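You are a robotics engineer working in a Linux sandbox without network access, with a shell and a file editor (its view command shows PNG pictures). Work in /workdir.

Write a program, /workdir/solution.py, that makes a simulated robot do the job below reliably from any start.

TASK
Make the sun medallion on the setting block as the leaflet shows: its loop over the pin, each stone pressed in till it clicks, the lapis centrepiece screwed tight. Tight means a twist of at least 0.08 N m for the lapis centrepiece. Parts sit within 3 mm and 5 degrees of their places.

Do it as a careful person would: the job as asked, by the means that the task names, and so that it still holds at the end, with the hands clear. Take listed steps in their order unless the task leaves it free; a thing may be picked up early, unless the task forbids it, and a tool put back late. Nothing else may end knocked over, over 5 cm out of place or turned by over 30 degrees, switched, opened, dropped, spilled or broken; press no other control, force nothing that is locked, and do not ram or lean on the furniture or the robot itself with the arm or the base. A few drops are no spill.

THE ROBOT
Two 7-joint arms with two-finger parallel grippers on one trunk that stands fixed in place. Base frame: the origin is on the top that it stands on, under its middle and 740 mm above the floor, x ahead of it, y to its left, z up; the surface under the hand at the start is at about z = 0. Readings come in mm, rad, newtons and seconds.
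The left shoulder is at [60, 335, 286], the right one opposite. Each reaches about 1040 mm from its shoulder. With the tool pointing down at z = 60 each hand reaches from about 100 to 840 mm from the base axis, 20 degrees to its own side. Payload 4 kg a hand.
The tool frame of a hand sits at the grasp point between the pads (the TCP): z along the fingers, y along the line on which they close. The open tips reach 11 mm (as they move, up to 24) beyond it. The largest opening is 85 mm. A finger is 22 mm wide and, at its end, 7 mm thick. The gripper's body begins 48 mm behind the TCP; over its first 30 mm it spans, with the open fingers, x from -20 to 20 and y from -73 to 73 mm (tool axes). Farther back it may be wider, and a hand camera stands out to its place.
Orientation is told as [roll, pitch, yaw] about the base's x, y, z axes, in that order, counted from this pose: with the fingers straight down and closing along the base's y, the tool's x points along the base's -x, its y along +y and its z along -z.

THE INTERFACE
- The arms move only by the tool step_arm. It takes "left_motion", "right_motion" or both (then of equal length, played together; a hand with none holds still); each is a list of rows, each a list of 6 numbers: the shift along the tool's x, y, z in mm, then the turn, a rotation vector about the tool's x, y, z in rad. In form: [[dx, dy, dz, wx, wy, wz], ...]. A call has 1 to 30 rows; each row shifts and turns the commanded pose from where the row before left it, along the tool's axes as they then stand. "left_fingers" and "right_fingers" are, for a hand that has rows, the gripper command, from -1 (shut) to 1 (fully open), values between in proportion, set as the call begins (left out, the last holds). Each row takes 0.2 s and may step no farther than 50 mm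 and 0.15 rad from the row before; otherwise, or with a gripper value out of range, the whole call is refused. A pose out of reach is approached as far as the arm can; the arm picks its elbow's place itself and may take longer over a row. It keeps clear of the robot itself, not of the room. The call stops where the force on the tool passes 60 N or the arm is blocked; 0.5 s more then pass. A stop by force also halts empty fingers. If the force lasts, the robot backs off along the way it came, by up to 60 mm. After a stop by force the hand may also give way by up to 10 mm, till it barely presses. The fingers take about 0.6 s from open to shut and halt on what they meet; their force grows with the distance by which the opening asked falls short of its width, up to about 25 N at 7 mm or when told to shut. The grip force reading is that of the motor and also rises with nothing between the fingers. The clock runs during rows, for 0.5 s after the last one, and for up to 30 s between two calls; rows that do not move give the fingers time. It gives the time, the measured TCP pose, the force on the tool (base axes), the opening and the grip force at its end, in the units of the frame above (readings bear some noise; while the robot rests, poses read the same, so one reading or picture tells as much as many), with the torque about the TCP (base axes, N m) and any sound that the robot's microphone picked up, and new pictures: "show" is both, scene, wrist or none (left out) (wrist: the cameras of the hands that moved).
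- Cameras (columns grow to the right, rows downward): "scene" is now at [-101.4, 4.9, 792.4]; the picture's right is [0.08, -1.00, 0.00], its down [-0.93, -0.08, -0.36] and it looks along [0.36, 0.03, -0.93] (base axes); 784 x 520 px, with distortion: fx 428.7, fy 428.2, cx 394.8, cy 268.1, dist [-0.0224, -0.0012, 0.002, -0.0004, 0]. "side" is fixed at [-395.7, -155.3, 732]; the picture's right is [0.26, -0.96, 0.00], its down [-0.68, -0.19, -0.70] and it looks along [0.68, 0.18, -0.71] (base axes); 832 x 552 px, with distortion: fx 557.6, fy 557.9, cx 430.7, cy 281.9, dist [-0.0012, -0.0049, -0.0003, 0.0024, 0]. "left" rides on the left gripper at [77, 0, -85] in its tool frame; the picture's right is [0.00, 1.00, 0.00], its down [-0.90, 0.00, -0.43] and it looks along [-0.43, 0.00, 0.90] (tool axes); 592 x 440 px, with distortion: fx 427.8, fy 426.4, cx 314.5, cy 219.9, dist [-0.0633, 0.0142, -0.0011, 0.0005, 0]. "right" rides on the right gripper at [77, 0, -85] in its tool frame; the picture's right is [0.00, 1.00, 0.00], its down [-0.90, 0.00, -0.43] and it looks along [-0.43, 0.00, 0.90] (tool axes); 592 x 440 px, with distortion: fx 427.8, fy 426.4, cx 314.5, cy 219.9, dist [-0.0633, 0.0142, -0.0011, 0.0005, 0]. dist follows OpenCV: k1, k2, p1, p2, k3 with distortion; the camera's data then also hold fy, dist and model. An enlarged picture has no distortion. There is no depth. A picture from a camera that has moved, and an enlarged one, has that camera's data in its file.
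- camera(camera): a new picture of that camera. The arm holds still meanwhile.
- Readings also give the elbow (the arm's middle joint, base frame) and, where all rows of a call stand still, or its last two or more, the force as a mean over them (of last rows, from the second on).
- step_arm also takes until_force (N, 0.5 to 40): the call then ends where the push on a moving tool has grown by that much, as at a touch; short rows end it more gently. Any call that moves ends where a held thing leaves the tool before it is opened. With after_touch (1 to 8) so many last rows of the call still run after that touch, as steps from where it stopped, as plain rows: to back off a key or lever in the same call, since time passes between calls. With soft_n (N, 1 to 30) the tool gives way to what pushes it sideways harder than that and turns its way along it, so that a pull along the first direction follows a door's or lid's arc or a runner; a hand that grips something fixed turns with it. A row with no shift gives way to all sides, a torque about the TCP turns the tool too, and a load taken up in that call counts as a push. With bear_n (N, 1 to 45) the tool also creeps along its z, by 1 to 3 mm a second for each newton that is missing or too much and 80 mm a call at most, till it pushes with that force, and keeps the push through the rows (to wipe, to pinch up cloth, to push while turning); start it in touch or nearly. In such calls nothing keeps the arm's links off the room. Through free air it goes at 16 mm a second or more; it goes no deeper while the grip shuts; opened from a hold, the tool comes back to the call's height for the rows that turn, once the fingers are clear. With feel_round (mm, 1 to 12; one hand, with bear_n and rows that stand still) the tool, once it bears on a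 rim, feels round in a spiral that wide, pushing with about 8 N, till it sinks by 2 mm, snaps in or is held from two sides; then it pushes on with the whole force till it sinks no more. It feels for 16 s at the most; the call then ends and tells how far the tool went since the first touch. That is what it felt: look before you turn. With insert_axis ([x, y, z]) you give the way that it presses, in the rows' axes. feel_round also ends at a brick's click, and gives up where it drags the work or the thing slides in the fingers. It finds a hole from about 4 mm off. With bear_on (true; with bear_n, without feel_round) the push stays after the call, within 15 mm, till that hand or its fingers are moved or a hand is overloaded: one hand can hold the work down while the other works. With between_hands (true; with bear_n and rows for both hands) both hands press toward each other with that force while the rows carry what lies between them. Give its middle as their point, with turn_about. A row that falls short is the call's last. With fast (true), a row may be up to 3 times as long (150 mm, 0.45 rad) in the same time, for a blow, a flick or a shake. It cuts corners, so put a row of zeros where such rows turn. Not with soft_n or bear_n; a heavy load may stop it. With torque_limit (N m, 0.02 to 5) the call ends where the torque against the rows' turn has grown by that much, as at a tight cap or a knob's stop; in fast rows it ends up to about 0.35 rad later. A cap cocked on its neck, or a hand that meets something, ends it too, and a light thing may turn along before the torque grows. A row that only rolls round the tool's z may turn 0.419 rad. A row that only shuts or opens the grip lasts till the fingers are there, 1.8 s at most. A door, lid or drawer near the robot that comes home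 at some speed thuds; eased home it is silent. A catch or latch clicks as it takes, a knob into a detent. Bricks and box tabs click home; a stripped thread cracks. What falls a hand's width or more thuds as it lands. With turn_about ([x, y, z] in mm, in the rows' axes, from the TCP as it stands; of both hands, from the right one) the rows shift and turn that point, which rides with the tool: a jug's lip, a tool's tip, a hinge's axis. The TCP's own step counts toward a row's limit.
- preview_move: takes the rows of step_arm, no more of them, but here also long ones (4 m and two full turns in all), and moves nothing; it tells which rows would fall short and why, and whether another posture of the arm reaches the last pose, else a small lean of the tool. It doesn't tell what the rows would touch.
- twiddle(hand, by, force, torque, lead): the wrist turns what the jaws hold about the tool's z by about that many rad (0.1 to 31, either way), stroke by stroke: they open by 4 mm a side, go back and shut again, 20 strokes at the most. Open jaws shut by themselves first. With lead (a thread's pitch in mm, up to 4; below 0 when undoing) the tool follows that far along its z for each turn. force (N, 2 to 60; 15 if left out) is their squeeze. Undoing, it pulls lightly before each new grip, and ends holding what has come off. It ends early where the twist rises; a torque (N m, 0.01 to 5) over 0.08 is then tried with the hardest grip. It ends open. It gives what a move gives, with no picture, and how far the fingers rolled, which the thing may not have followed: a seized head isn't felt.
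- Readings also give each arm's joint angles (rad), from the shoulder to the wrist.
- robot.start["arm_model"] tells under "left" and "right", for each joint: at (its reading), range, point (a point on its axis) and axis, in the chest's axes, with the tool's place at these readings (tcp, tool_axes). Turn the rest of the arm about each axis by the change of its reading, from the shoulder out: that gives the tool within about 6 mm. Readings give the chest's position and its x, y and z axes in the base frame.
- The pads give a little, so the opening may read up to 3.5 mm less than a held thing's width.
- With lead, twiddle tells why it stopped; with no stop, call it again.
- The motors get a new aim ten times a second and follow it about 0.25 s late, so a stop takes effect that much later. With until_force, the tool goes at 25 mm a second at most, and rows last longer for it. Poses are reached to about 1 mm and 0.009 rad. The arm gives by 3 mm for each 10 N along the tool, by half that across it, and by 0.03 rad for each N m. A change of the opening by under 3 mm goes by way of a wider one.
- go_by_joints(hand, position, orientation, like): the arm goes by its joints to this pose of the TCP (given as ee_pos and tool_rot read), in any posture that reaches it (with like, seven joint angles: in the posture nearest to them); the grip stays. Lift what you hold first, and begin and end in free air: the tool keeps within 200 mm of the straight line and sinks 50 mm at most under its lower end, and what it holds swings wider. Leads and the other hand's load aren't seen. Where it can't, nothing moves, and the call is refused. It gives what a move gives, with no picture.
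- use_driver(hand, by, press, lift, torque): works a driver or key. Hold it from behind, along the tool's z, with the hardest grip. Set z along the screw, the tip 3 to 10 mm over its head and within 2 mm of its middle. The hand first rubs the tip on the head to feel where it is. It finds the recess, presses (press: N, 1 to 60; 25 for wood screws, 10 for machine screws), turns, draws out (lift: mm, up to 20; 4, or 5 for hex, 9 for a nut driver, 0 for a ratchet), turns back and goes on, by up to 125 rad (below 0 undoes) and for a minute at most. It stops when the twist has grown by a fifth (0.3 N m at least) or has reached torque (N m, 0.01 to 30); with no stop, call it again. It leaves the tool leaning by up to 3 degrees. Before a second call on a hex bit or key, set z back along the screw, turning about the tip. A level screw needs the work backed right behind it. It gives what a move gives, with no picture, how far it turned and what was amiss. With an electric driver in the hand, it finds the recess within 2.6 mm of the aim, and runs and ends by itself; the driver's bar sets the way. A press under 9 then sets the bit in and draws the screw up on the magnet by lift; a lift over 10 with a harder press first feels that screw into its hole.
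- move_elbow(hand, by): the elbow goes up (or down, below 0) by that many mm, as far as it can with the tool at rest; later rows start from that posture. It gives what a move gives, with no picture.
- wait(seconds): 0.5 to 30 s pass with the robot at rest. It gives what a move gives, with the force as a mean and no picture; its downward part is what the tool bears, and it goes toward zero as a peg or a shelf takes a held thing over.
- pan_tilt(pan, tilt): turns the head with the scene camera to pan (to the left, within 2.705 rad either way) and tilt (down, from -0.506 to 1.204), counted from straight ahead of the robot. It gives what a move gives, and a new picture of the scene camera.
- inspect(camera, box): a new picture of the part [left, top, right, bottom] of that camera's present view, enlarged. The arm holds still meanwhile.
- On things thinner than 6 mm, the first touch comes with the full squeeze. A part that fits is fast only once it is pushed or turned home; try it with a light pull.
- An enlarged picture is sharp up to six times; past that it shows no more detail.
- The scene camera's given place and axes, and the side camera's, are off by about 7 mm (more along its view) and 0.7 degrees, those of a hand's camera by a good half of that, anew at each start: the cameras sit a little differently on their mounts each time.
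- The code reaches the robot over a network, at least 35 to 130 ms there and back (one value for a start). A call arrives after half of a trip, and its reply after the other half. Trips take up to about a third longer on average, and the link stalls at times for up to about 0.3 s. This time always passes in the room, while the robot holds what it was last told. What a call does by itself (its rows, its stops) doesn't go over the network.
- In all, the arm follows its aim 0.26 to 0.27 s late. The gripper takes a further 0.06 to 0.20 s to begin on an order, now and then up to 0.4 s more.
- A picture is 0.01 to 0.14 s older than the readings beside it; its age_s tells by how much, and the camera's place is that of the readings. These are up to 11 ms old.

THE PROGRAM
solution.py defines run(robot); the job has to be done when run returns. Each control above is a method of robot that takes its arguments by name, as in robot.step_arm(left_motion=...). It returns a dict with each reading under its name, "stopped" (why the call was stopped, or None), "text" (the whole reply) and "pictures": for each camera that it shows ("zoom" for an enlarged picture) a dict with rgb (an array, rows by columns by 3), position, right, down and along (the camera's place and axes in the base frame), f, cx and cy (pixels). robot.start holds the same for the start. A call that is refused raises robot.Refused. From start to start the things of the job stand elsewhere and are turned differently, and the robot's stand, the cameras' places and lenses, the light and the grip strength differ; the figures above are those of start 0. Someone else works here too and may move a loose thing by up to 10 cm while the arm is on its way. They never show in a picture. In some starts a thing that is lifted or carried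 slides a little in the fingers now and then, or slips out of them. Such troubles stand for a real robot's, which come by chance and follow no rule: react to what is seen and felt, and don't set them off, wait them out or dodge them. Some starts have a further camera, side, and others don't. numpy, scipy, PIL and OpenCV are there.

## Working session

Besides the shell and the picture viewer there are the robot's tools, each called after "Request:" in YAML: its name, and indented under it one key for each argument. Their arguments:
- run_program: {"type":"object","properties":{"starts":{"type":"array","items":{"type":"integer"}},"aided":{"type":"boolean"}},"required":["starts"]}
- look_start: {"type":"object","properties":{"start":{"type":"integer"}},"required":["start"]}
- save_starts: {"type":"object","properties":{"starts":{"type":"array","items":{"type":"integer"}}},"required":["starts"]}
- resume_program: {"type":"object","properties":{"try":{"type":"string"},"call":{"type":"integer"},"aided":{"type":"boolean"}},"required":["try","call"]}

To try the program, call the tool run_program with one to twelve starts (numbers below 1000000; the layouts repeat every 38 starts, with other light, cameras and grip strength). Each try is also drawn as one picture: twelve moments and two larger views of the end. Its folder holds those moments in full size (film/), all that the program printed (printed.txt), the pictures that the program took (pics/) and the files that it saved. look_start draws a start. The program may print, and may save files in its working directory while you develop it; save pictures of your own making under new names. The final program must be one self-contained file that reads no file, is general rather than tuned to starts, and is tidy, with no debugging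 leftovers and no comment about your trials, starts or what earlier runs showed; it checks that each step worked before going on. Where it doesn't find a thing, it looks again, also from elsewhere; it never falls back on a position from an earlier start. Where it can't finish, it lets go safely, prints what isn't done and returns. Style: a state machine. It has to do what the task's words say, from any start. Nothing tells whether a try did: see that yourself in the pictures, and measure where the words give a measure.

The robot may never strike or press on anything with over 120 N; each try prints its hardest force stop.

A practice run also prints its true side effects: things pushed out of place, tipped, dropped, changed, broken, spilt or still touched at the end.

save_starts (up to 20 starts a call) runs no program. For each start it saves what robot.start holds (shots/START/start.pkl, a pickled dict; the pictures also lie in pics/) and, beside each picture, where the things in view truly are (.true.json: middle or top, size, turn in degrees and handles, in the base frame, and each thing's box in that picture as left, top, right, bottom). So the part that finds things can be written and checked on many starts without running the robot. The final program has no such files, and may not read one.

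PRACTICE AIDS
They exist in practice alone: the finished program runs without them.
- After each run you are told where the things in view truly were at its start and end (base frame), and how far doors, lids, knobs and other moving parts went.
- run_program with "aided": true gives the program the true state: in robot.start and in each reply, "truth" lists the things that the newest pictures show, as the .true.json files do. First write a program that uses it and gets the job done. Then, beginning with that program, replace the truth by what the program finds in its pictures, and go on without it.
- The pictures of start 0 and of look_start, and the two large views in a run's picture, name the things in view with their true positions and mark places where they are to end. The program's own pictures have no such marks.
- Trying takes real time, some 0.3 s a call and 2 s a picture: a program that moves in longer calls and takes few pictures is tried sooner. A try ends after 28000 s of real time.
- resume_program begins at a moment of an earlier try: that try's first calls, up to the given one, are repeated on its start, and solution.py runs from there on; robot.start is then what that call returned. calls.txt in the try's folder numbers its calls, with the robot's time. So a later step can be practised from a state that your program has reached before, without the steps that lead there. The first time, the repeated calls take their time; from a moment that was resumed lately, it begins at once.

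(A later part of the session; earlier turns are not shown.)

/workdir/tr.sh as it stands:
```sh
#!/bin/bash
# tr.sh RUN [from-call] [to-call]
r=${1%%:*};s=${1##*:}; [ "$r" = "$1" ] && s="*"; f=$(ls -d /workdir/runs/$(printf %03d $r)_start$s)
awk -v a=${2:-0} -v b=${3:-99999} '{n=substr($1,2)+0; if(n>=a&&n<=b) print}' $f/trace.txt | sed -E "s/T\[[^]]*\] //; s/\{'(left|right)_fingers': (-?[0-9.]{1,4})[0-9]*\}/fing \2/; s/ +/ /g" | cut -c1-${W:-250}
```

Request:
run_program:
  starts: [58,59,60,61,62,63,64,65,66,67,68,70]

```text
start 58: the program ran to its end; ended at 528 s after 220 calls; force stops 0; side effects: none; picture: runs/034_start58/film.png
truly, at the start (base frame, mm): brass sun plate middle [265.0, 461.0, 10.0], turned 105.0 degrees; carnelian stone middle [334.0, -16.0, 7.0], turned 14.0 degrees; carnelian stone middle [240.0, -31.0, 7.0], turned -46.0 degrees; howlite stone middle [83.0, 57.0, 7.0], turned -9.0 degrees; howlite stone middle [269.0, 262.0, 7.0], turned -41.0 degrees; turquoise stone middle [182.0, 100.0, 7.0], turned 105.0 degrees; turquoise stone middle [302.0, 69.0, 7.0], turned -116.0 degrees; amethyst stone middle [226.0, -129.0, 7.0], turned -64.0 degrees; amethyst stone middle [145.0, -128.0, 7.0], turned -39.0 degrees; lapis centrepiece middle [137.0, 143.0, 10.0], turned -107.0 degrees; leaflet middle [474.0, 174.0, 133.0], turned -89.0 degrees
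truly, at the end (base frame, mm): brass sun plate middle [286.0, 165.0, 56.0], turned -90.0 degrees; carnelian stone middle [319.0, 151.0, 56.0], turned -15.0 degrees; carnelian stone middle [319.0, 179.0, 56.0], turned 29.0 degrees; howlite stone middle [300.0, 131.0, 56.0], turned -76.0 degrees; howlite stone middle [299.0, 199.0, 56.0], turned 4.0 degrees; turquoise stone middle [271.0, 198.0, 56.0], turned 106.0 degrees; turquoise stone middle [272.0, 131.0, 56.0], turned -71.0 degrees; amethyst stone middle [252.0, 179.0, 56.0], turned 100.0 degrees; amethyst stone middle [252.0, 151.0, 56.0], turned -30.0 degrees; lapis centrepiece middle [286.0, 165.0, 69.0], turned -16.0 degrees
[219] The medallion is finished.
[220] calls 220 pics 48 sim 528.0 real 427 cpu 22

start 59: the program ran to its end; ended at 1033 s after 465 calls; force stops 0; side effects: none; picture: runs/034_start59/film.png
truly, at the start (base frame, mm): brass sun plate middle [104.0, 193.0, 10.0], turned 179.0 degrees; carnelian stone middle [139.0, -136.0, 7.0], turned -177.0 degrees; carnelian stone middle [216.0, -92.0, 7.0], turned 35.0 degrees; howlite stone middle [-75.0, -202.0, 7.0], turned -111.0 degrees; howlite stone middle [91.0, -43.0, 7.0], turned -138.0 degrees; turquoise stone middle [226.0, -137.0, 7.0], turned -61.0 degrees; turquoise stone middle [239.0, -293.0, 7.0], turned 73.0 degrees; amethyst stone middle [186.0, -212.0, 7.0], turned -22.0 degrees; amethyst stone middle [202.0, 115.0, 7.0], turned 32.0 degrees; lapis centrepiece middle [-65.0, 64.0, 10.0], turned 24.0 degrees; leaflet middle [380.0, 14.0, 133.0], turned -87.0 degrees
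truly, at the end (base frame, mm): brass sun plate middle [185.0, 16.0, 56.0], turned -90.0 degrees; carnelian stone middle [219.0, 2.0, 56.0], turned 135.0 degrees; carnelian stone middle [219.0, 30.0, 56.0], turned 20.0 degrees; howlite stone middle [199.0, -18.0, 56.0], turned -58.0 degrees; howlite stone middle [199.0, 49.0, 56.0], turned -101.0 degrees; turquoise stone middle [171.0, 49.0, 56.0], turned -30.0 degrees; turquoise stone middle [171.0, -18.0, 56.0], turned 12.0 degrees; amethyst stone middle [151.0, 2.0, 56.0], turned -14.0 degrees; amethyst stone middle [151.0, 29.0, 56.0], turned 17.0 degrees; lapis centrepiece middle [185.0, 16.0, 69.0], turned -174.0 degrees
[60] Setback: the left hand didn't get there: stopped in row 6 (left hand): the held thing left the tool; the commanded pose is now the measured one
[208] Setback: the right arm was stopped: stopped (right hand): the held thing left the tool; the commanded pose is now the measured one
[273] Setback: the left arm finds no free way
[275] Setback: the left arm finds no free way
[313] Setback: the lapis gives no steady aim
[340] Setback: the left arm finds no free way
[342] Setback: the left arm finds no free way
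[354] Setback: the lapis isn't where it was
[464] The medallion is finished.
[465] calls 465 pics 118 sim 1033.2 real 840 cpu 76

start 60: the program ran to its end; ended at 486 s after 192 calls; force stops 0; side effects: none; picture: runs/034_start60/film.png
truly, at the start (base frame, mm): brass sun plate middle [312.0, 188.0, 10.0], turned 175.0 degrees; carnelian stone middle [333.0, -137.0, 7.0], turned -57.0 degrees; carnelian stone middle [361.0, 33.0, 7.0], turned -4.0 degrees; howlite stone middle [253.0, -251.0, 7.0], turned 129.0 degrees; howlite stone middle [435.0, -234.0, 7.0], turned 61.0 degrees; turquoise stone middle [460.0, -328.0, 7.0], turned 22.0 degrees; turquoise stone middle [344.0, -59.0, 7.0], turned -52.0 degrees; amethyst stone middle [293.0, -86.0, 7.0], turned -46.0 degrees; amethyst stone middle [224.0, -56.0, 7.0], turned 133.0 degrees; lapis centrepiece middle [453.0, -127.0, 10.0], turned 155.0 degrees; leaflet middle [616.0, -1.0, 133.0], turned -90.0 degrees
truly, at the end (base frame, mm): brass sun plate middle [435.0, -35.0, 56.0], turned -89.0 degrees; carnelian stone middle [469.0, -48.0, 56.0], turned -89.0 degrees; carnelian stone middle [469.0, -20.0, 56.0], turned 149.0 degrees; howlite stone middle [449.0, -1.0, 56.0], turned -154.0 degrees; howlite stone middle [449.0, -68.0, 56.0], turned 107.0 degrees; turquoise stone middle [421.0, -69.0, 56.0], turned 83.0 degrees; turquoise stone middle [421.0, -1.0, 56.0], turned -36.0 degrees; amethyst stone middle [401.0, -21.0, 56.0], turned -127.0 degrees; amethyst stone middle [401.0, -49.0, 56.0], turned 142.0 degrees; lapis centrepiece middle [435.0, -35.0, 69.0], turned -38.0 degrees
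[191] The medallion is finished.
[192] calls 192 pics 44 sim 485.8 real 392 cpu 19

start 61: the program ran to its end; ended at 474 s after 197 calls; force stops 0; side effects: none; picture: runs/034_start61/film.png
truly, at the start (base frame, mm): brass sun plate middle [269.0, 188.0, 10.0], turned 12.0 degrees; carnelian stone middle [494.0, 75.0, 7.0], turned 104.0 degrees; carnelian stone middle [446.0, -195.0, 7.0], turned -63.0 degrees; howlite stone middle [301.0, -72.0, 7.0], turned 76.0 degrees; howlite stone middle [295.0, 53.0, 7.0], turned 166.0 degrees; turquoise stone middle [387.0, -220.0, 7.0], turned -126.0 degrees; turquoise stone middle [346.0, -120.0, 7.0], turned -150.0 degrees; amethyst stone middle [423.0, -353.0, 7.0], turned 29.0 degrees; amethyst stone middle [338.0, 16.0, 7.0], turned -172.0 degrees; lapis centrepiece middle [401.0, 107.0, 10.0], turned 115.0 degrees; leaflet middle [635.0, -35.0, 133.0], turned -92.0 degrees
truly, at the end (base frame, mm): brass sun plate middle [435.0, -35.0, 56.0], turned -90.0 degrees; carnelian stone middle [468.0, -49.0, 56.0], turned 60.0 degrees; carnelian stone middle [468.0, -21.0, 56.0], turned -122.0 degrees; howlite stone middle [448.0, -1.0, 56.0], turned 151.0 degrees; howlite stone middle [448.0, -69.0, 56.0], turned -142.0 degrees; turquoise stone middle [420.0, -69.0, 56.0], turned 175.0 degrees; turquoise stone middle [420.0, -1.0, 56.0], turned -136.0 degrees; amethyst stone middle [401.0, -49.0, 56.0], turned 74.0 degrees; amethyst stone middle [400.0, -21.0, 56.0], turned 105.0 degrees; lapis centrepiece middle [434.0, -35.0, 69.0], turned -80.0 degrees
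[196] The medallion is finished.
[197] calls 197 pics 44 sim 474.2 real 395 cpu 19

start 62: the program ran to its end; ended at 527 s after 216 calls; force stops 0; side effects: none; picture: runs/034_start62/film.png
truly, at the start (base frame, mm): brass sun plate middle [233.0, 440.0, 10.0], turned -76.0 degrees; carnelian stone middle [88.0, 33.0, 7.0], turned 168.0 degrees; carnelian stone middle [105.0, 167.0, 7.0], turned 65.0 degrees; howlite stone middle [233.0, -13.0, 7.0], turned 125.0 degrees; howlite stone middle [232.0, 124.0, 7.0], turned -12.0 degrees; turquoise stone middle [371.0, 120.0, 7.0], turned 99.0 degrees; turquoise stone middle [119.0, 94.0, 7.0], turned 90.0 degrees; amethyst stone middle [329.0, 61.0, 7.0], turned -42.0 degrees; amethyst stone middle [280.0, -38.0, 7.0], turned 69.0 degrees; lapis centrepiece middle [189.0, 251.0, 10.0], turned 105.0 degrees; leaflet middle [544.0, 131.0, 133.0], turned -89.0 degrees
truly, at the end (base frame, mm): brass sun plate middle [336.0, 216.0, 56.0], turned -90.0 degrees; carnelian stone middle [370.0, 202.0, 56.0], turned 160.0 degrees; carnelian stone middle [369.0, 230.0, 56.0], turned 80.0 degrees; howlite stone middle [350.0, 249.0, 56.0], turned -158.0 degrees; howlite stone middle [350.0, 182.0, 56.0], turned 39.0 degrees; turquoise stone middle [322.0, 182.0, 56.0], turned 115.0 degrees; turquoise stone middle [322.0, 249.0, 56.0], turned 105.0 degrees; amethyst stone middle [302.0, 201.0, 56.0], turned -5.0 degrees; amethyst stone middle [302.0, 229.0, 56.0], turned -13.0 degrees; lapis centrepiece middle [336.0, 216.0, 69.0], turned 135.0 degrees
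[215] The medallion is finished.
[216] calls 216 pics 49 sim 526.5 real 428 cpu 23

start 63: the program ran to its end; ended at 544 s after 239 calls; force stops 0; side effects: none; picture: runs/034_start63/film.png
truly, at the start (base frame, mm): brass sun plate middle [396.0, 228.0, 10.0], turned -24.0 degrees; carnelian stone middle [273.0, 69.0, 7.0], turned -64.0 degrees; carnelian stone middle [197.0, -78.0, 7.0], turned -105.0 degrees; howlite stone middle [288.0, -129.0, 7.0], turned -162.0 degrees; howlite stone middle [173.0, 20.0, 7.0], turned 3.0 degrees; turquoise stone middle [126.0, -291.0, 7.0], turned -105.0 degrees; turquoise stone middle [398.0, -42.0, 7.0], turned 140.0 degrees; amethyst stone middle [213.0, -162.0, 7.0], turned 41.0 degrees; amethyst stone middle [307.0, 142.0, 7.0], turned -28.0 degrees; lapis centrepiece middle [443.0, 59.0, 10.0], turned -108.0 degrees; leaflet middle [439.0, -181.0, 133.0], turned -134.0 degrees
truly, at the end (base frame, mm): brass sun plate middle [319.0, -14.0, 56.0], turned -134.0 degrees; carnelian stone middle [353.0, -28.0, 56.0], turned -109.0 degrees; carnelian stone middle [333.0, -48.0, 56.0], turned -150.0 degrees; howlite stone middle [352.0, 0.0, 56.0], turned -86.0 degrees; howlite stone middle [305.0, -48.0, 56.0], turned 57.0 degrees; turquoise stone middle [285.0, -28.0, 56.0], turned 159.0 degrees; turquoise stone middle [332.0, 20.0, 56.0], turned 156.0 degrees; amethyst stone middle [285.0, 0.0, 56.0], turned 95.0 degrees; amethyst stone middle [304.0, 20.0, 56.0], turned -110.0 degrees; lapis centrepiece middle [319.0, -14.0, 69.0], turned -1.0 degrees
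[110] Setback: the fingers met something on the way to the turquoise
[143] Setback: the left hand didn't get there: it fell short
[147] Setback: the left hand didn't get there: it fell short
[151] Setback: the left hand didn't get there: it fell short
[238] The medallion is finished.
[239] calls 239 pics 54 sim 543.7 real 451 cpu 32

start 64: the program ran to its end; ended at 546 s after 243 calls; force stops 0; side effects: none; picture: runs/034_start64/film.png
truly, at the start (base frame, mm): brass sun plate middle [380.0, 275.0, 10.0], turned -54.0 degrees; carnelian stone middle [432.0, -195.0, 7.0], turned 54.0 degrees; carnelian stone middle [368.0, -160.0, 7.0], turned -67.0 degrees; howlite stone middle [389.0, -244.0, 7.0], turned -35.0 degrees; howlite stone middle [439.0, -121.0, 7.0], turned 119.0 degrees; turquoise stone middle [517.0, -143.0, 7.0], turned -47.0 degrees; turquoise stone middle [364.0, -96.0, 7.0], turned 12.0 degrees; amethyst stone middle [472.0, -176.0, 7.0], turned 138.0 degrees; amethyst stone middle [512.0, -234.0, 7.0], turned 108.0 degrees; lapis centrepiece middle [302.0, -119.0, 10.0], turned -109.0 degrees; leaflet middle [642.0, -52.0, 133.0], turned -89.0 degrees
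truly, at the end (base frame, mm): brass sun plate middle [436.0, -34.0, 56.0], turned -90.0 degrees; carnelian stone middle [469.0, -48.0, 56.0], turned 21.0 degrees; carnelian stone middle [469.0, -20.0, 56.0], turned 7.0 degrees; howlite stone middle [449.0, -68.0, 56.0], turned 3.0 degrees; howlite stone middle [449.0, 0.0, 56.0], turned 15.0 degrees; turquoise stone middle [421.0, -68.0, 56.0], turned 172.0 degrees; turquoise stone middle [421.0, -1.0, 56.0], turned -3.0 degrees; amethyst stone middle [401.0, -20.0, 56.0], turned 63.0 degrees; amethyst stone middle [402.0, -48.0, 56.0], turned 146.0 degrees; lapis centrepiece middle [435.0, -34.0, 69.0], turned -151.0 degrees
[123] Setback: the turquoise left the fingers
[242] The medallion is finished.
[243] calls 243 pics 58 sim 546.4 real 437 cpu 29

start 65: the program ran to its end; ended at 439 s after 190 calls; force stops 0; side effects: none; picture: runs/034_start65/film.png
truly, at the start (base frame, mm): brass sun plate middle [239.0, 337.0, 10.0], turned -49.0 degrees; carnelian stone middle [246.0, -160.0, 7.0], turned -71.0 degrees; carnelian stone middle [255.0, 212.0, 7.0], turned -34.0 degrees; howlite stone middle [386.0, -78.0, 7.0], turned 6.0 degrees; howlite stone middle [449.0, -122.0, 7.0], turned -135.0 degrees; turquoise stone middle [296.0, 41.0, 7.0], turned -123.0 degrees; turquoise stone middle [230.0, 117.0, 7.0], turned 152.0 degrees; amethyst stone middle [283.0, -36.0, 7.0], turned 22.0 degrees; amethyst stone middle [376.0, 267.0, 7.0], turned 159.0 degrees; lapis centrepiece middle [330.0, -37.0, 10.0], turned 103.0 degrees; leaflet middle [540.0, 117.0, 133.0], turned -90.0 degrees
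truly, at the end (base frame, mm): brass sun plate middle [336.0, 116.0, 56.0], turned -90.0 degrees; carnelian stone middle [369.0, 102.0, 56.0], turned -100.0 degrees; carnelian stone middle [369.0, 130.0, 56.0], turned -34.0 degrees; howlite stone middle [350.0, 149.0, 56.0], turned 81.0 degrees; howlite stone middle [350.0, 82.0, 56.0], turned -179.0 degrees; turquoise stone middle [322.0, 82.0, 56.0], turned 154.0 degrees; turquoise stone middle [322.0, 149.0, 56.0], turned 152.0 degrees; amethyst stone middle [302.0, 102.0, 56.0], turned 67.0 degrees; amethyst stone middle [302.0, 129.0, 56.0], turned -172.0 degrees; lapis centrepiece middle [336.0, 116.0, 69.0], turned -167.0 degrees
[189] The medallion is finished.
[190] calls 190 pics 44 sim 438.7 real 351 cpu 20

start 66: the program ran to its end; ended at 464 s after 199 calls; force stops 0; side effects: none; picture: runs/034_start66/film.png
truly, at the start (base frame, mm): brass sun plate middle [343.0, 266.0, 10.0], turned 76.0 degrees; carnelian stone middle [395.0, -285.0, 7.0], turned -74.0 degrees; carnelian stone middle [434.0, 89.0, 7.0], turned 135.0 degrees; howlite stone middle [201.0, -204.0, 7.0], turned 36.0 degrees; howlite stone middle [437.0, -266.0, 7.0], turned -72.0 degrees; turquoise stone middle [503.0, -374.0, 7.0], turned -127.0 degrees; turquoise stone middle [253.0, -188.0, 7.0], turned 99.0 degrees; amethyst stone middle [328.0, -381.0, 7.0], turned 90.0 degrees; amethyst stone middle [443.0, -133.0, 7.0], turned -12.0 degrees; lapis centrepiece middle [322.0, -22.0, 10.0], turned -58.0 degrees; leaflet middle [609.0, 42.0, 133.0], turned -89.0 degrees
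truly, at the end (base frame, mm): brass sun plate middle [435.0, -35.0, 56.0], turned -90.0 degrees; carnelian stone middle [468.0, -49.0, 56.0], turned -45.0 degrees; carnelian stone middle [468.0, -21.0, 56.0], turned 144.0 degrees; howlite stone middle [449.0, -68.0, 56.0], turned 88.0 degrees; howlite stone middle [449.0, -1.0, 56.0], turned 3.0 degrees; turquoise stone middle [421.0, -68.0, 56.0], turned -37.0 degrees; turquoise stone middle [421.0, -1.0, 56.0], turned 113.0 degrees; amethyst stone middle [401.0, -48.0, 56.0], turned 143.0 degrees; amethyst stone middle [401.0, -21.0, 56.0], turned -34.0 degrees; lapis centrepiece middle [435.0, -35.0, 69.0], turned 76.0 degrees
[198] The medallion is finished.
[199] calls 199 pics 46 sim 464.2 real 393 cpu 19

start 67: the program ran to its end; ended at 452 s after 193 calls; force stops 0; side effects: none; picture: runs/034_start67/film.png
truly, at the start (base frame, mm): brass sun plate middle [380.0, 297.0, 10.0], turned -67.0 degrees; carnelian stone middle [176.0, -38.0, 7.0], turned -38.0 degrees; carnelian stone middle [258.0, 227.0, 7.0], turned -79.0 degrees; howlite stone middle [4.0, -139.0, 7.0], turned 29.0 degrees; howlite stone middle [169.0, 53.0, 7.0], turned -165.0 degrees; turquoise stone middle [186.0, -103.0, 7.0], turned -17.0 degrees; turquoise stone middle [238.0, -60.0, 7.0], turned 61.0 degrees; amethyst stone middle [156.0, -176.0, 7.0], turned -47.0 degrees; amethyst stone middle [276.0, 129.0, 7.0], turned 120.0 degrees; lapis centrepiece middle [335.0, 137.0, 10.0], turned 103.0 degrees; leaflet middle [438.0, -109.0, 133.0], turned -135.0 degrees
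truly, at the end (base frame, mm): brass sun plate middle [283.0, 21.0, 56.0], turned -134.0 degrees; carnelian stone middle [297.0, -12.0, 56.0], turned -83.0 degrees; carnelian stone middle [317.0, 8.0, 56.0], turned -138.0 degrees; howlite stone middle [270.0, -12.0, 56.0], turned -15.0 degrees; howlite stone middle [317.0, 36.0, 56.0], turned 106.0 degrees; turquoise stone middle [250.0, 7.0, 56.0], turned -77.0 degrees; turquoise stone middle [297.0, 55.0, 56.0], turned 166.0 degrees; amethyst stone middle [249.0, 35.0, 56.0], turned -9.0 degrees; amethyst stone middle [269.0, 55.0, 56.0], turned 45.0 degrees; lapis centrepiece middle [283.0, 22.0, 69.0], turned -151.0 degrees
[192] The medallion is finished.
[193] calls 193 pics 44 sim 451.6 real 368 cpu 19

start 68: the program ran to its end; ended at 481 s after 203 calls; force stops 0; side effects: none; picture: runs/034_start68/film.png
truly, at the start (base frame, mm): brass sun plate middle [267.0, 257.0, 10.0], turned -42.0 degrees; carnelian stone middle [377.0, -63.0, 7.0], turned -169.0 degrees; carnelian stone middle [215.0, -75.0, 7.0], turned -86.0 degrees; howlite stone middle [433.0, 149.0, 7.0], turned -37.0 degrees; howlite stone middle [339.0, -238.0, 7.0], turned -34.0 degrees; turquoise stone middle [474.0, -210.0, 7.0], turned -70.0 degrees; turquoise stone middle [473.0, -56.0, 7.0], turned 84.0 degrees; amethyst stone middle [496.0, -171.0, 7.0], turned 71.0 degrees; amethyst stone middle [451.0, -128.0, 7.0], turned 116.0 degrees; lapis centrepiece middle [343.0, 118.0, 10.0], turned -146.0 degrees; leaflet middle [620.0, 45.0, 133.0], turned -90.0 degrees
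truly, at the end (base frame, mm): brass sun plate middle [436.0, 66.0, 56.0], turned -90.0 degrees; carnelian stone middle [470.0, 80.0, 56.0], turned -155.0 degrees; carnelian stone middle [469.0, 52.0, 56.0], turned -139.0 degrees; howlite stone middle [450.0, 100.0, 56.0], turned 23.0 degrees; howlite stone middle [450.0, 32.0, 56.0], turned 25.0 degrees; turquoise stone middle [422.0, 32.0, 56.0], turned -69.0 degrees; turquoise stone middle [422.0, 100.0, 56.0], turned 99.0 degrees; amethyst stone middle [402.0, 52.0, 56.0], turned 34.0 degrees; amethyst stone middle [402.0, 80.0, 56.0], turned 41.0 degrees; lapis centrepiece middle [436.0, 66.0, 69.0], turned 3.0 degrees
[202] The medallion is finished.
[203] calls 203 pics 44 sim 480.7 real 404 cpu 19

start 70: the program ran to its end; ended at 495 s after 204 calls; force stops 0; side effects: none; picture: runs/034_start70/film.png
truly, at the start (base frame, mm): brass sun plate middle [297.0, 187.0, 10.0], turned -146.0 degrees; carnelian stone middle [261.0, -92.0, 7.0], turned -22.0 degrees; carnelian stone middle [287.0, -32.0, 7.0], turned -153.0 degrees; howlite stone middle [389.0, -394.0, 7.0], turned 135.0 degrees; howlite stone middle [340.0, -170.0, 7.0], turned 84.0 degrees; turquoise stone middle [309.0, -125.0, 7.0], turned -15.0 degrees; turquoise stone middle [224.0, -143.0, 7.0], turned -148.0 degrees; amethyst stone middle [174.0, -355.0, 7.0], turned 175.0 degrees; amethyst stone middle [242.0, -30.0, 7.0], turned 69.0 degrees; lapis centrepiece middle [176.0, 18.0, 10.0], turned 15.0 degrees; leaflet middle [573.0, -36.0, 133.0], turned -89.0 degrees
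truly, at the end (base frame, mm): brass sun plate middle [385.0, -84.0, 56.0], turned -91.0 degrees; carnelian stone middle [418.0, -99.0, 56.0], turned -52.0 degrees; carnelian stone middle [418.0, -71.0, 56.0], turned -35.0 degrees; howlite stone middle [397.0, -118.0, 56.0], turned -166.0 degrees; howlite stone middle [399.0, -51.0, 56.0], turned 173.0 degrees; turquoise stone middle [370.0, -118.0, 56.0], turned -69.0 degrees; turquoise stone middle [371.0, -50.0, 56.0], turned 135.0 degrees; amethyst stone middle [350.0, -98.0, 56.0], turned 129.0 degrees; amethyst stone middle [351.0, -70.0, 56.0], turned 158.0 degrees; lapis centrepiece middle [384.0, -84.0, 69.0], turned 75.0 degrees
[203] The medallion is finished.
[204] calls 204 pics 46 sim 494.8 real 405 cpu 20
```

```bash
cd /workdir && W=165 ./tr.sh 34:59 255 465 | grep -v "step_" | grep -v "find_gems ()" | cut -c1-150 | head -190
```

```text
[255] pic 61 examine
[255] > pose_gem ([ 203.94 -155.14 13.08] [-0. -0.75 -0.67] 0.444 howlite)
[256] == approach ('lapis', None)
[256] > choose_grip left [ 203.94 -162.63 26.42] [ 0. -8.59 90. ] gap 39.0
[258] go_by r t494.0 p[185.6, -298.1, 440.4] r[0.002, -0.002, -2.321] F[-0.4, -0.2, 0.8] g38.9/0.1 q7 0.463 
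[259] go_by r t497.1 p[174.0, -392.6, 440.4] r[0.0, 0.0, -3.066] F[-0.2, 0.9, 0.8] g38.9/0.0 q7 0.456 
[260] go_by l t499.6 p[24.5, 205.2, 440.2] r[-0.001, 0.002, 0.934] F[-0.3, -0.9, 1.2] g39.3/0.0 q7 0.293 
[261] go_by l t503.5 p[204.6, -174.3, 104.9] r[0.001, -0.153, 1.574] F[0.1, 0.3, 0.6] g39.3/0.1 q7 0.239 
[262] pic 62 look_round
[262] > find_gems ((None [ 203.21 -156.68 0. ]))
[262] > choose_grip left [ 203.94 -162.63 26.42] [ 0. -8.59 90. ] gap 39.0
[262] == grasp ('lapis', None)
[264] pic 63 examine
[264] > pose_gem ([ 202.34 -155.43 13.08] [-0.57 -0.48 -0.67] 0.726 lapis)
[264] > pose_gem ([ 200.74 -153.54 13.08] [-0.57 -0.48 -0.67] 0.572 lapis)
[264] > fit_gem ([ 200.26 -154.1 13.08] 0.751)
[265] == approach ('lapis', None)
[265] > choose_grip left [ 194.52 -158.91 26.42] [ 0. -8.59 40.01] gap 39.0
[266] go_by l t512.0 p[185.5, -166.6, 105.5] r[0.003, -0.148, 0.701] F[-0.2, -0.2, -0.9] g39.3/0.0 q7 0.976 
[267] pic 64 look_round
[267] > find_gems ((lapis [ 197.78 -157.04 0. ]))
[267] > choose_grip left [ 192.04 -161.85 26.42] [ 0. -8.59 40.01] gap 39.0
[267] == grasp ('lapis', None)
[269] pic 65 examine
[269] > pose_gem ([ 200.11 -154.71 13.08] [-0.57 -0.48 -0.67] 0.739 lapis)
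[269] > pose_gem ([ 200.62 -153.62 13.08] [-0.57 -0.48 -0.67] 0.586 lapis)
[269] > fit_gem ([ 199.74 -154.66 13.08] 0.774)
[273] == put_down ('lapis', None)
[273] !! Setback: the left arm finds no free way
[273] == recover ('lapis', None)
[275] == put_down ('lapis', None)
[275] !! Setback: the left arm finds no free way
[275] == recover ('lapis', None)
[276] == put_down ('lapis', None)
[277] go_by l t542.3 p[184.7, -229.2, 257.2] r[-0.518, 1.077, 0.998] F[0.0, -0.1, -0.8] g27.4/38.2 q7 0.101 
[278] go_by l t544.4 p[185.2, -228.8, 106.8] r[0.002, 1.152, 1.571] F[0.0, -0.2, -0.7] g27.4/38.2 q7 0.061 
[282] == approach ('lapis', None)
[282] > choose_grip left [ 178.65 -235.36 26.42] [ -0. -8.59 -30. ] gap 39.0
[283] go_by l t553.8 p[186.0, -229.1, 259.3] r[-0.531, 1.081, 0.984] F[-0.6, 0.2, -0.5] g39.1/0.0 q7 0.087 
[284] go_by l t560.6 p[168.3, -229.6, 105.5] r[-0.002, -0.152, -0.522] F[-0.6, 0.6, 0.5] g39.1/0.0 q7 2.203 
[285] pic 66 look_round
[285] > find_gems ((lapis [ 191.17 -269.96 0. ]))
[286] pic 67 examine
[286] > pose_gem ([ 187.02 -239.18 10. ] [0. 0. 1.] 0.116 howlite)
[286] == peer_at ('lapis', None) [ 184.07 -244.99 0. ]
[287] go_by l t563.8 p[176.5, -232.2, 158.4] r[0.002, 0.0, -1.045] F[0.0, 0.3, -0.5] g39.1/0.1 q7 2.78 
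[288] pic 68 look_round
[288] > find_gems ((None [ 195.09 -266.41 0. ]))
[288] == peer_at ('lapis', None) [ 183.81 -324.99 0. ]
[289] go_by l t568.3 p[231.8, -296.7, 148.3] r[0.002, 0.45, 0.523] F[-0.2, 0.0, -0.2] g39.1/0.0 q7 1.578 
[290] pic 69 look_round
[290] > find_gems ((None [ 196.6 -276.18 0. ]))
[290] == peer_at ('lapis', None) [ 124.33 -164.8 0. ]
[291] go_by l t571.4 p[214.7, -16.6, 330.2] r[-0.003, 0.002, 0.321] F[-0.6, 0.3, 0.1] g39.1/0.0 q7 1.67 
[292] go_by l t573.3 p[109.4, -164.8, 158.6] r[0.005, -0.004, 0.002] F[-0.2, 0.0, 1.2] g39.1/0.1 q7 1.639 
[293] pic 70 look_round
[293] > find_gems ((lapis [ 191.22 -270.02 0. ]) (howlite [ 205.27 -278.43 0. ]))
[293] == peer_at ('lapis', None) [ 284.2 -205.32 0. ]
[294] go_by l t575.2 p[270.2, -205.4, 158.2] r[-0.002, 0.002, 0.0] F[0.1, 0.0, -0.2] g39.1/0.0 q7 1.941 
[295] pic 71 look_round
[295] > find_gems ((None [ 196.63 -271.5 0. ]))
[295] == approach ('lapis', None)
[295] > choose_grip left [ 191.22 -270.02 26.44] [ 0. 0. -45.] gap 39.0
[296] go_by l t578.1 p[191.2, -270.4, 106.0] r[0.002, 0.005, -0.785] F[0.0, -0.8, 0.2] g39.1/0.1 q7 2.562 
[297] pic 72 look_round
[297] > find_gems ((howlite [ 200.13 -274.21 0. ]))
[298] pic 73 examine
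[298] > pose_gem ([ 193.69 -272.42 13.08] [-0.69 0.28 -0.67] 0.764 lapis)
[298] > choose_grip left [ 193.69 -272.42 25.04] [ 0. 0. 157.99] gap 39.0
[299] go_by l t581.8 p[215.4, -16.7, 329.5] r[0.002, -0.002, -0.56] F[-0.6, 0.2, 0.4] g39.1/0.0 q7 2.55 
[300] go_by l t592.7 p[193.8, -272.3, 104.6] r[0.0, -0.005, 2.753] F[-0.6, 0.0, 0.1] g39.1/0.1 q7 -0.956 
[301] pic 74 look_round
[301] > find_gems ((howlite [ 205.04 -274.86 0. ]))
[302] pic 75 examine
[302] > pose_gem ([ 199.8 -273.95 10. ] [ 0. 0. -1.] 0.493 howlite)
[302] > choose_grip left [ 194.5 -268.65 26.42] [ 0. -8.59 -45. ] gap 39.0
[303] go_by l t604.3 p[215.2, -16.7, 329.5] r[0.0, 0.002, -0.498] F[0.0, 0.3, 0.3] g39.1/0.0 q7 2.485 
[304] go_by l t606.8 p[186.3, -260.4, 105.1] r[0.005, -0.15, -0.786] F[-0.2, -0.4, 0.7] g39.1/0.0 q7 2.485 
[305] pic 76 look_round
[305] > find_gems ((howlite [ 202.43 -275.49 0. ]))
[306] pic 77 examine
[306] > pose_gem ([ 193.47 -270.82 13.08] [-0.63 0.4 -0.67] 0.822 lapis)
[306] > choose_grip left [ 193.47 -270.82 25.04] [ 0. 0. 148.01] gap 39.0
[307] go_by l t610.2 p[214.8, -16.4, 329.7] r[0.002, -0.002, -0.489] F[0.2, -0.6, -0.5] g39.1/0.1 q7 2.485 
[308] go_by l t620.4 p[193.1, -271.1, 104.7] r[-0.002, -0.002, 2.579] F[-0.4, 0.8, -0.7] g39.1/0.1 q7 -0.787 
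[309] pic 78 look_round
[309] > find_gems ((howlite [ 204.77 -275.18 0. ]))
[310] pic 79 examine
[310] > pose_gem ([ 199.58 -274.53 10. ] [ 0. 0. -1.] 0.482 howlite)
[310] > choose_grip left [ 196.75 -271.7 25.04] [ 0. 0. -45.] gap 36.0
[311] go_by l t632.0 p[215.6, -17.1, 330.4] r[-0.003, -0.003, -0.576] F[0.2, 0.3, -0.7] g39.1/0.0 q7 2.567 
[312] go_by l t634.8 p[196.6, -272.2, 104.5] r[-0.003, 0.002, -0.787] F[0.3, 0.2, 0.7] g39.1/0.1 q7 2.585 
[313] pic 80 look_round
[313] > find_gems ((None [ 195.08 -268.07 0. ]))
[313] > choose_grip left [ 194.28 -269.23 26.42] [ 0. -8.59 -45. ] gap 39.0
[313] !! Setback: the lapis gives no steady aim
[313] == recover ('lapis', None)
[314] == inspect ('lapis', None)
[316] go_by l t641.8 p[154.1, 53.8, 184.9] r[0.002, -0.004, 0.248] F[0.1, 0.2, -0.1] g85.2/0.1 q7 1.651 
[318] pic 81 look_from
[318] > fit_plate ([184.4 14.44 46. ] [0. 0. 0.17] 0.845)
[318] > kind_at carnelian
[318] > kind_at carnelian
[318] > kind_at howlite
[318] > kind_at howlite
[318] > kind_at turquoise
[318] > kind_at turquoise
[318] > kind_at amethyst
[318] > kind_at amethyst
[318] == approach ('lapis', None)
[318] > choose_grip left [ 194.28 -269.23 26.42] [ 0. -8.59 -45. ] gap 39.0
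[320] go_by l t648.4 p[186.0, -260.9, 104.6] r[0.0, -0.15, -0.785] F[-0.2, 0.3, -0.7] g39.2/0.0 q7 2.478 
[321] pic 82 look_round
[321] > find_gems ((lapis [ 190.05 -269.74 0. ]) (howlite [ 202.31 -275.15 0. ]))
[321] > choose_grip left [ 184.75 -264.44 26.42] [ 0. -8.59 -45. ] gap 39.0
[321] == grasp ('lapis', None)
[323] pic 83 examine
[323] > pose_gem ([ 193.18 -271.05 13.08] [-0.63 0.4 -0.67] 0.816 lapis)
[323] > pose_gem ([ 193.4 -271.78 13.08] [-0.69 0.28 -0.67] 0.576 lapis)
[323] > fit_gem ([ 193.64 -272.1 13.08] 0.691)
[324] == approach ('lapis', None)
[324] > choose_grip left [ 193.64 -272.1 25.04] [ 0. 0. 157.99] gap 39.0
[325] go_by l t655.7 p[215.3, -16.7, 329.8] r[-0.006, 0.0, -0.459] F[0.1, -0.4, -0.5] g39.2/0.0 q7 2.47 
[326] go_by l t666.3 p[193.6, -271.4, 104.7] r[-0.006, 0.0, 2.754] F[-0.4, 0.7, -1.0] g39.2/0.1 q7 -0.969 
[327] pic 84 look_round
[327] > find_gems ((howlite [ 205.01 -275.61 0. ]))
[328] pic 85 examine
[328] > pose_gem ([ 199.46 -274.21 10. ] [ 0. 0. -1.] 0.489 howlite)
[328] > choose_grip left [ 201.39 -266.97 26.42] [ 0. -8.59 -105. ] gap 39.0
[329] go_by l t672.5 p[204.5, -255.7, 105.7] r[-0.002, -0.148, -1.833] F[-0.7, -0.4, 0.0] g39.2/0.0 q7 -2.553 
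[330] pic 86 look_round
[330] > find_gems ((None [ 196.46 -269.65 0. ]))
[330] > choose_grip left [ 201.39 -266.97 26.42] [ 0. -8.59 -105. ] gap 39.0
[330] == grasp ('lapis', None)
[332] pic 87 examine
[332] > pose_gem ([ 193.86 -271.81 13.08] [-0.69 0.28 -0.67] 0.454 lapis)
[333] == approach ('lapis', None)
[333] > choose_grip left [ 193.86 -271.81 25.04] [ 0. 0. 157.99] gap 39.0
[334] go_by l t681.5 p[194.1, -272.0, 104.4] r[-0.002, -0.004, 2.759] F[-0.2, -0.3, -0.2] g39.2/0.0 q7 -0.97 
[335] pic 88 look_round
[335] > find_gems ((howlite [ 204.85 -274.49 0. ]))
[335] > choose_grip left [ 193.86 -271.81 25.04] [ 0. 0. 157.99] gap 39.0
[335] == grasp ('lapis', None)
[337] pic 89 examine
[337] > pose_gem ([ 194.08 -271.01 13.08] [-0.63 0.4 -0.67] 0.878 howlite)
[337] > pose_gem ([ 193.79 -271.81 13.08] [-0.69 0.28 -0.67] 0.8 lapis)
[337] > fit_gem ([ 193.55 -271.65 13.08] 0.811)
[340] == put_down ('lapis', None)
[340] !! Setback: the left arm finds no free way
[340] == recover ('lapis', None)
[342] == put_down ('lapis', None)
[342] !! Setback: the left arm finds no free way
[342] == recover ('lapis', None)
[343] == put_down ('lapis', None)
[344] go_by l t708.6 p[185.2, -229.6, 247.8] r[-0.447, 0.929, 1.039] F[0.9, 0.1, -1.1] g28.3/37.9 q7 0.061 
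[345] go_by l t710.8 p[185.0, -229.9, 96.5] r[0.004, 1.002, 1.574] F[-0.2, 0.2, -0.7] g28.3/37.8 q7 0.089 
[349] == approach ('lapis', None)
[349] > choose_grip left [ 191.94 -235.74 26.42] [ 0. -8.59 -150. ] gap 39.0
[350] go_by l t719.8 p[185.2, -230.6, 254.6] r[-0.452, 0.93, 1.028] F[0.5, 0.6, 0.5] g39.1/0.0 q7 0.094 
[351] go_by l t725.8 p[202.2, -229.6, 105.7] r[0.002, -0.15, -2.618] F[0.4, 0.9, 1.2] g39.1/0.1 q7 -1.71 
[352] pic 90 look_round
[352] > find_gems ((None [ 185.52 -244.34 0. ]))
[352] > choose_grip left [ 191.94 -235.74 26.42] [ 0. -8.59 -150. ] gap 39.0
[352] == grasp ('lapis', None)
[354] pic 91 examine
[354] > pose_gem ([ 183.85 -243.49 10. ] [ 0. 0. -1.] 0.348 lapis)
[354] !! Setback: the lapis isn't where it was
[354] == recover ('lapis', None)
[355] == peer_at ('lapis', None) [ 184.07 -244.99 0. ]
[356] go_by l t731.7 p[196.9, -237.5, 158.7] r[0.002, -0.002, -2.62] F[-0.1, 0.6, -0.8] g39.1/0.1 q7 -1.84 
[357] pic 92 look_round
[357] > find_gems ((None [ 185.98 -243.86 0. ]))
[357] == peer_at ('lapis', None) [ 103.94 -284.73 0. ]
[358] go_by l t733.6 p[175.2, -243.7, 136.7] r[0.0, -0.447, -2.622] F[0.5, -0.6, -0.8] g39.1/0.0 q7 -1.522 
[359] pic 93 look_round
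[359] > find_gems ((None [ 185.62 -244.08 0. ]))
[359] == peer_at ('lapis', None) [ 264.26 -185.25 0. ]
[360] go_by l t735.5 p[276.3, -178.0, 157.7] r[0.0, -0.002, -2.616] F[-0.5, -0.7, -0.1] g39.1/0.0 q7 -1.691 
[361] pic 94 look_round
[361] > find_gems ((howlite [ 183.43 -245.61 0. ]))
[361] == peer_at ('lapis', None) [ 284.2 -205.32 0. ]
[362] go_by l t739.6 p[283.9, -190.6, 158.7] r[0.002, 0.002, -1.569] F[-0.1, 1.3, 0.2] g39.1/0.0 q7 -2.714 
[363] pic 95 look_round
[363] > find_gems ((howlite [ 180.53 -249.26 0. ]))
[363] == approach ('lapis', None)
[363] > choose_grip left [ 187.92 -236.62 26.42] [ 0. -8.59 -105. ] gap 39.0
[364] go_by l t741.7 p[190.6, -225.5, 105.6] r[0.0, -0.148, -1.836] F[0.1, 0.3, 0.8] g39.1/0.1 q7 -2.578 
[365] pic 96 look_round
[365] > find_gems ((howlite [ 183.18 -248.75 0. ]))
[365] > choose_grip left [ 187.92 -236.62 26.42] [ 0. -8.59 -105. ] gap 39.0
```

```bash
cd /workdir && W=200 ./tr.sh 34:63 104 114; echo ...; W=230 ./tr.sh 34:63 138 160
```

```text
[104] step_ r t196.2 p[305.1, -48.3, 111.5] r[-0.002, 0.0, -0.388] F[-0.9, 1.3, 0.2] g21.5/0.1 q7 1.904 
[104] == approach ('turquoise', 112.5)
[104] > choose_grip left [400.92 -44.29 31.47] [ -0. 20.05 -30. ] gap 24.0
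[105] go_by r t202.6 p[186.4, -297.9, 440.4] r[0.0, 0.004, -0.877] F[0.6, -0.3, -0.3] g21.5/0.1 q7 1.888 
[106] go_by l t214.8 p[425.0, -58.1, 107.1] r[0.002, 0.346, -0.522] F[-0.5, 0.0, -0.3] g27.3/0.1 q7 2.875 
[107] pic 27 look_round
[107] > find_gems ((lapis [443.77 59.87 0. ]) (turquoise [398.26 -42.58 0. ]))
[107] > choose_grip left [400.53 -43.89 31.47] [ -0. 20.05 -30. ] gap 24.0
[107] == grasp ('turquoise', 112.5)
[108] step_ l t217.8 p[407.5, -47.4, 48.9] r[-0.002, 0.349, -0.523] F[0.1, 0.0, -0.4] g24.1/0.0 q7 2.885 fing -0.43 
[109] pic 28 examine
[109] > pose_gem ([398.26 -42.58 7.5 ] [0. 0. 1.] 0.978 turquoise)
[110] step_ l t221.4 p[401.8, -45.2, 36.3] r[-0.003, 0.344, -0.522] F[-0.6, 0.9, 0.3] g24.1/0.1 q7 2.882 {'until_force': 4.0} stopped in row 11 (left hand): touch 
[110] !! Setback: the fingers met something on the way to the turquoise
[110] == recover ('turquoise', 112.5)
[111] step_ l t223.7 p[424.2, -56.2, 111.5] r[-0.002, 0.346, -0.522] F[-0.2, -0.4, -0.4] g24.1/0.0 q7 2.873 
[111] == approach ('turquoise', 112.5)
[111] > choose_grip right [405.8 -50.12 29.2 ] [ -0. 11.46 -45. ] gap 24.0
[112] go_by l t230.0 p[186.0, 297.8, 439.9] r[0.0, 0.002, 0.782] F[0.4, -0.2, -0.9] g24.1/0.0 q7 1.991 
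[113] go_by r t233.6 p[416.7, -61.4, 107.6] r[-0.004, 0.199, -0.784] F[0.4, 0.2, 0.6] g21.5/0.0 q7 1.955 
[114] pic 29 look_round
[114] > find_gems ((lapis [444.03 59.79 0. ]) (turquoise [398.03 -42.9 0. ]))
[114] > choose_grip right [405.57 -50.44 29.2 ] [ -0. 11.46 -45. ] gap 24.0
[114] == grasp ('turquoise', 112.5)
...
[138] step_ r t273.9 p[332.1, 19.8, 113.4] r[0.002, 0.0, -0.255] F[0.2, -0.8, 0.0] g21.8/0.0 q7 1.976 
[138] == approach ('turquoise', -112.5)
[138] > choose_grip left [ 128.1 -284.86 30.4 ] [ 0. -11.46 -157.5 ] gap 26.0
[139] go_by r t277.9 p[185.9, -298.4, 440.3] r[0.002, 0.002, -0.806] F[0.1, 0.2, -0.2] g21.8/0.0 q7 1.965 
[140] go_by r t280.7 p[174.5, -392.7, 439.4] r[0.0, 0.002, -1.571] F[-0.7, -1.3, 0.2] g21.8/0.1 q7 1.967 
[141] go_by l t292.0 p[142.4, -278.3, 109.0] r[0.001, -0.199, -2.751] F[0.3, -0.3, 0.4] g24.1/0.1 q7 -1.667 
[142] pic 34 look_round
[142] > find_gems ((turquoise [ 125.98 -290.6 0. ]))
[142] > choose_grip left [ 130.39 -288.77 30.4 ] [ 0. -11.46 -157.5 ] gap 26.0
[142] == grasp ('turquoise', -112.5)
[143] step_ l t293.9 p[139.9, -280.2, 91.5] r[0.0, -0.199, -2.751] F[-0.3, 0.4, 0.6] g26.3/0.2 q7 -1.667 fing -0.38 ["left hand out of reach, approached as far as the arm can: row 2 (row 2: the arm would meet the robot's body; sho
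[143] !! Setback: the left hand didn't get there: it fell short
[143] == recover ('turquoise', -112.5)
[144] step_ l t295.1 p[141.2, -280.2, 114.7] r[0.0, -0.197, -2.751] F[-0.1, -0.4, -0.5] g26.3/0.0 q7 -1.674 
[144] == approach ('turquoise', -112.5)
[144] > choose_grip left [ 129.36 -287.22 30.4 ] [ 0. -11.46 -135. ] gap 26.0
[145] go_by l t297.2 p[140.0, -275.6, 109.0] r[-0.001, -0.199, -2.356] F[0.2, 0.2, -0.4] g26.3/0.1 q7 -2.079 
[146] pic 35 look_round
[146] > find_gems ((turquoise [ 126.19 -290.61 0. ]))
[146] > choose_grip left [ 129.57 -287.23 30.4 ] [ 0. -11.46 -135. ] gap 26.0
[146] == grasp ('turquoise', -112.5)
[147] step_ l t298.5 p[138.1, -279.5, 86.9] r[-0.001, -0.199, -2.358] F[-0.1, 1.0, -0.2] g26.3/0.1 q7 -2.073 fing -0.38 ["left hand out of reach, approached as far as the arm can: row 2 (row 2: the arm would meet the robot's body;
[147] !! Setback: the left hand didn't get there: it fell short
[147] == recover ('turquoise', -112.5)
[148] step_ l t299.7 p[138.7, -278.5, 115.1] r[0.0, -0.199, -2.358] F[0.2, -0.5, -0.6] g26.3/0.0 q7 -2.08 
[148] == approach ('turquoise', -112.5)
[148] > choose_grip left [ 130.27 -280.76 29.2 ] [ 0. -11.46 -112.5 ] gap 24.0
[149] go_by l t302.2 p[136.3, -265.9, 107.4] r[0.002, -0.199, -1.962] F[-0.4, -0.4, 0.7] g26.3/0.0 q7 -2.506 
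[150] pic 36 look_round
[150] > find_gems ((turquoise [ 126.04 -290.56 0. ]))
[150] > choose_grip left [ 130.12 -280.71 29.2 ] [ 0. -11.46 -112.5 ] gap 24.0
[150] == grasp ('turquoise', -112.5)
[151] step_ l t304.2 p[134.1, -271.0, 85.3] r[0.004, -0.201, -1.962] F[-0.6, 0.0, -0.4] g24.0/0.0 q7 -2.505 fing -0.43 ["left hand out of reach, approached as far as the arm can: row 2 (row 2: the arm would meet the robot's body; 
[151] !! Setback: the left hand didn't get there: it fell short
[151] == recover ('turquoise', -112.5)
[152] step_ l t305.4 p[135.0, -271.0, 115.3] r[0.004, -0.201, -1.962] F[-0.4, 0.3, 0.4] g24.0/0.1 q7 -2.51 
[152] == approach ('turquoise', -112.5)
[152] > choose_grip left [ 127.85 -276.79 27.79] [ 0. -20.05 -97.5 ] gap 24.0
[153] go_by l t307.9 p[131.5, -249.5, 103.5] r[-0.002, -0.348, -1.704] F[0.9, -0.7, 0.1] g24.0/0.0 q7 -2.745 
[154] pic 37 look_round
[154] > find_gems ((turquoise [ 125.63 -290.87 0. ]))
[154] > choose_grip left [ 131.72 -276.15 27.8 ] [ 0. -28.65 -112.5 ] gap 24.0
[155] go_by l t310.7 p[146.7, -240.7, 97.3] r[0.0, -0.497, -1.959] F[0.0, 1.7, -0.5] g24.0/0.2 q7 -2.332 
[156] pic 38 look_round
[156] > find_gems ((turquoise [ 126.04 -290.63 0. ]))
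[156] > choose_grip left [ 132.14 -275.91 27.8 ] [ 0. -28.65 -112.5 ] gap 24.0
[156] == grasp ('turquoise', -112.5)
[157] step_ l t312.9 p[135.4, -265.4, 45.7] r[0.0, -0.497, -1.959] F[1.1, -1.0, -0.3] g24.0/0.0 q7 -2.327 fing -0.43 
[158] pic 39 examine
[158] > pose_gem ([ 125.75 -291.14 7.5 ] [0. 0. 1.] 0.957 turquoise)
[159] step_ l t316.7 p[131.7, -276.4, 28.2] r[0.0, -0.497, -1.96] F[-0.3, 0.0, 0.1] g24.0/0.1 q7 -2.323 {'until_force': 4.0} 
[160] step_ l t318.7 p[131.8, -276.5, 28.5] r[0.002, -0.499, -1.969] F[-0.5, -0.2, 0.7] g15.1/36.0 q7 -2.316 fing -1.0 
```

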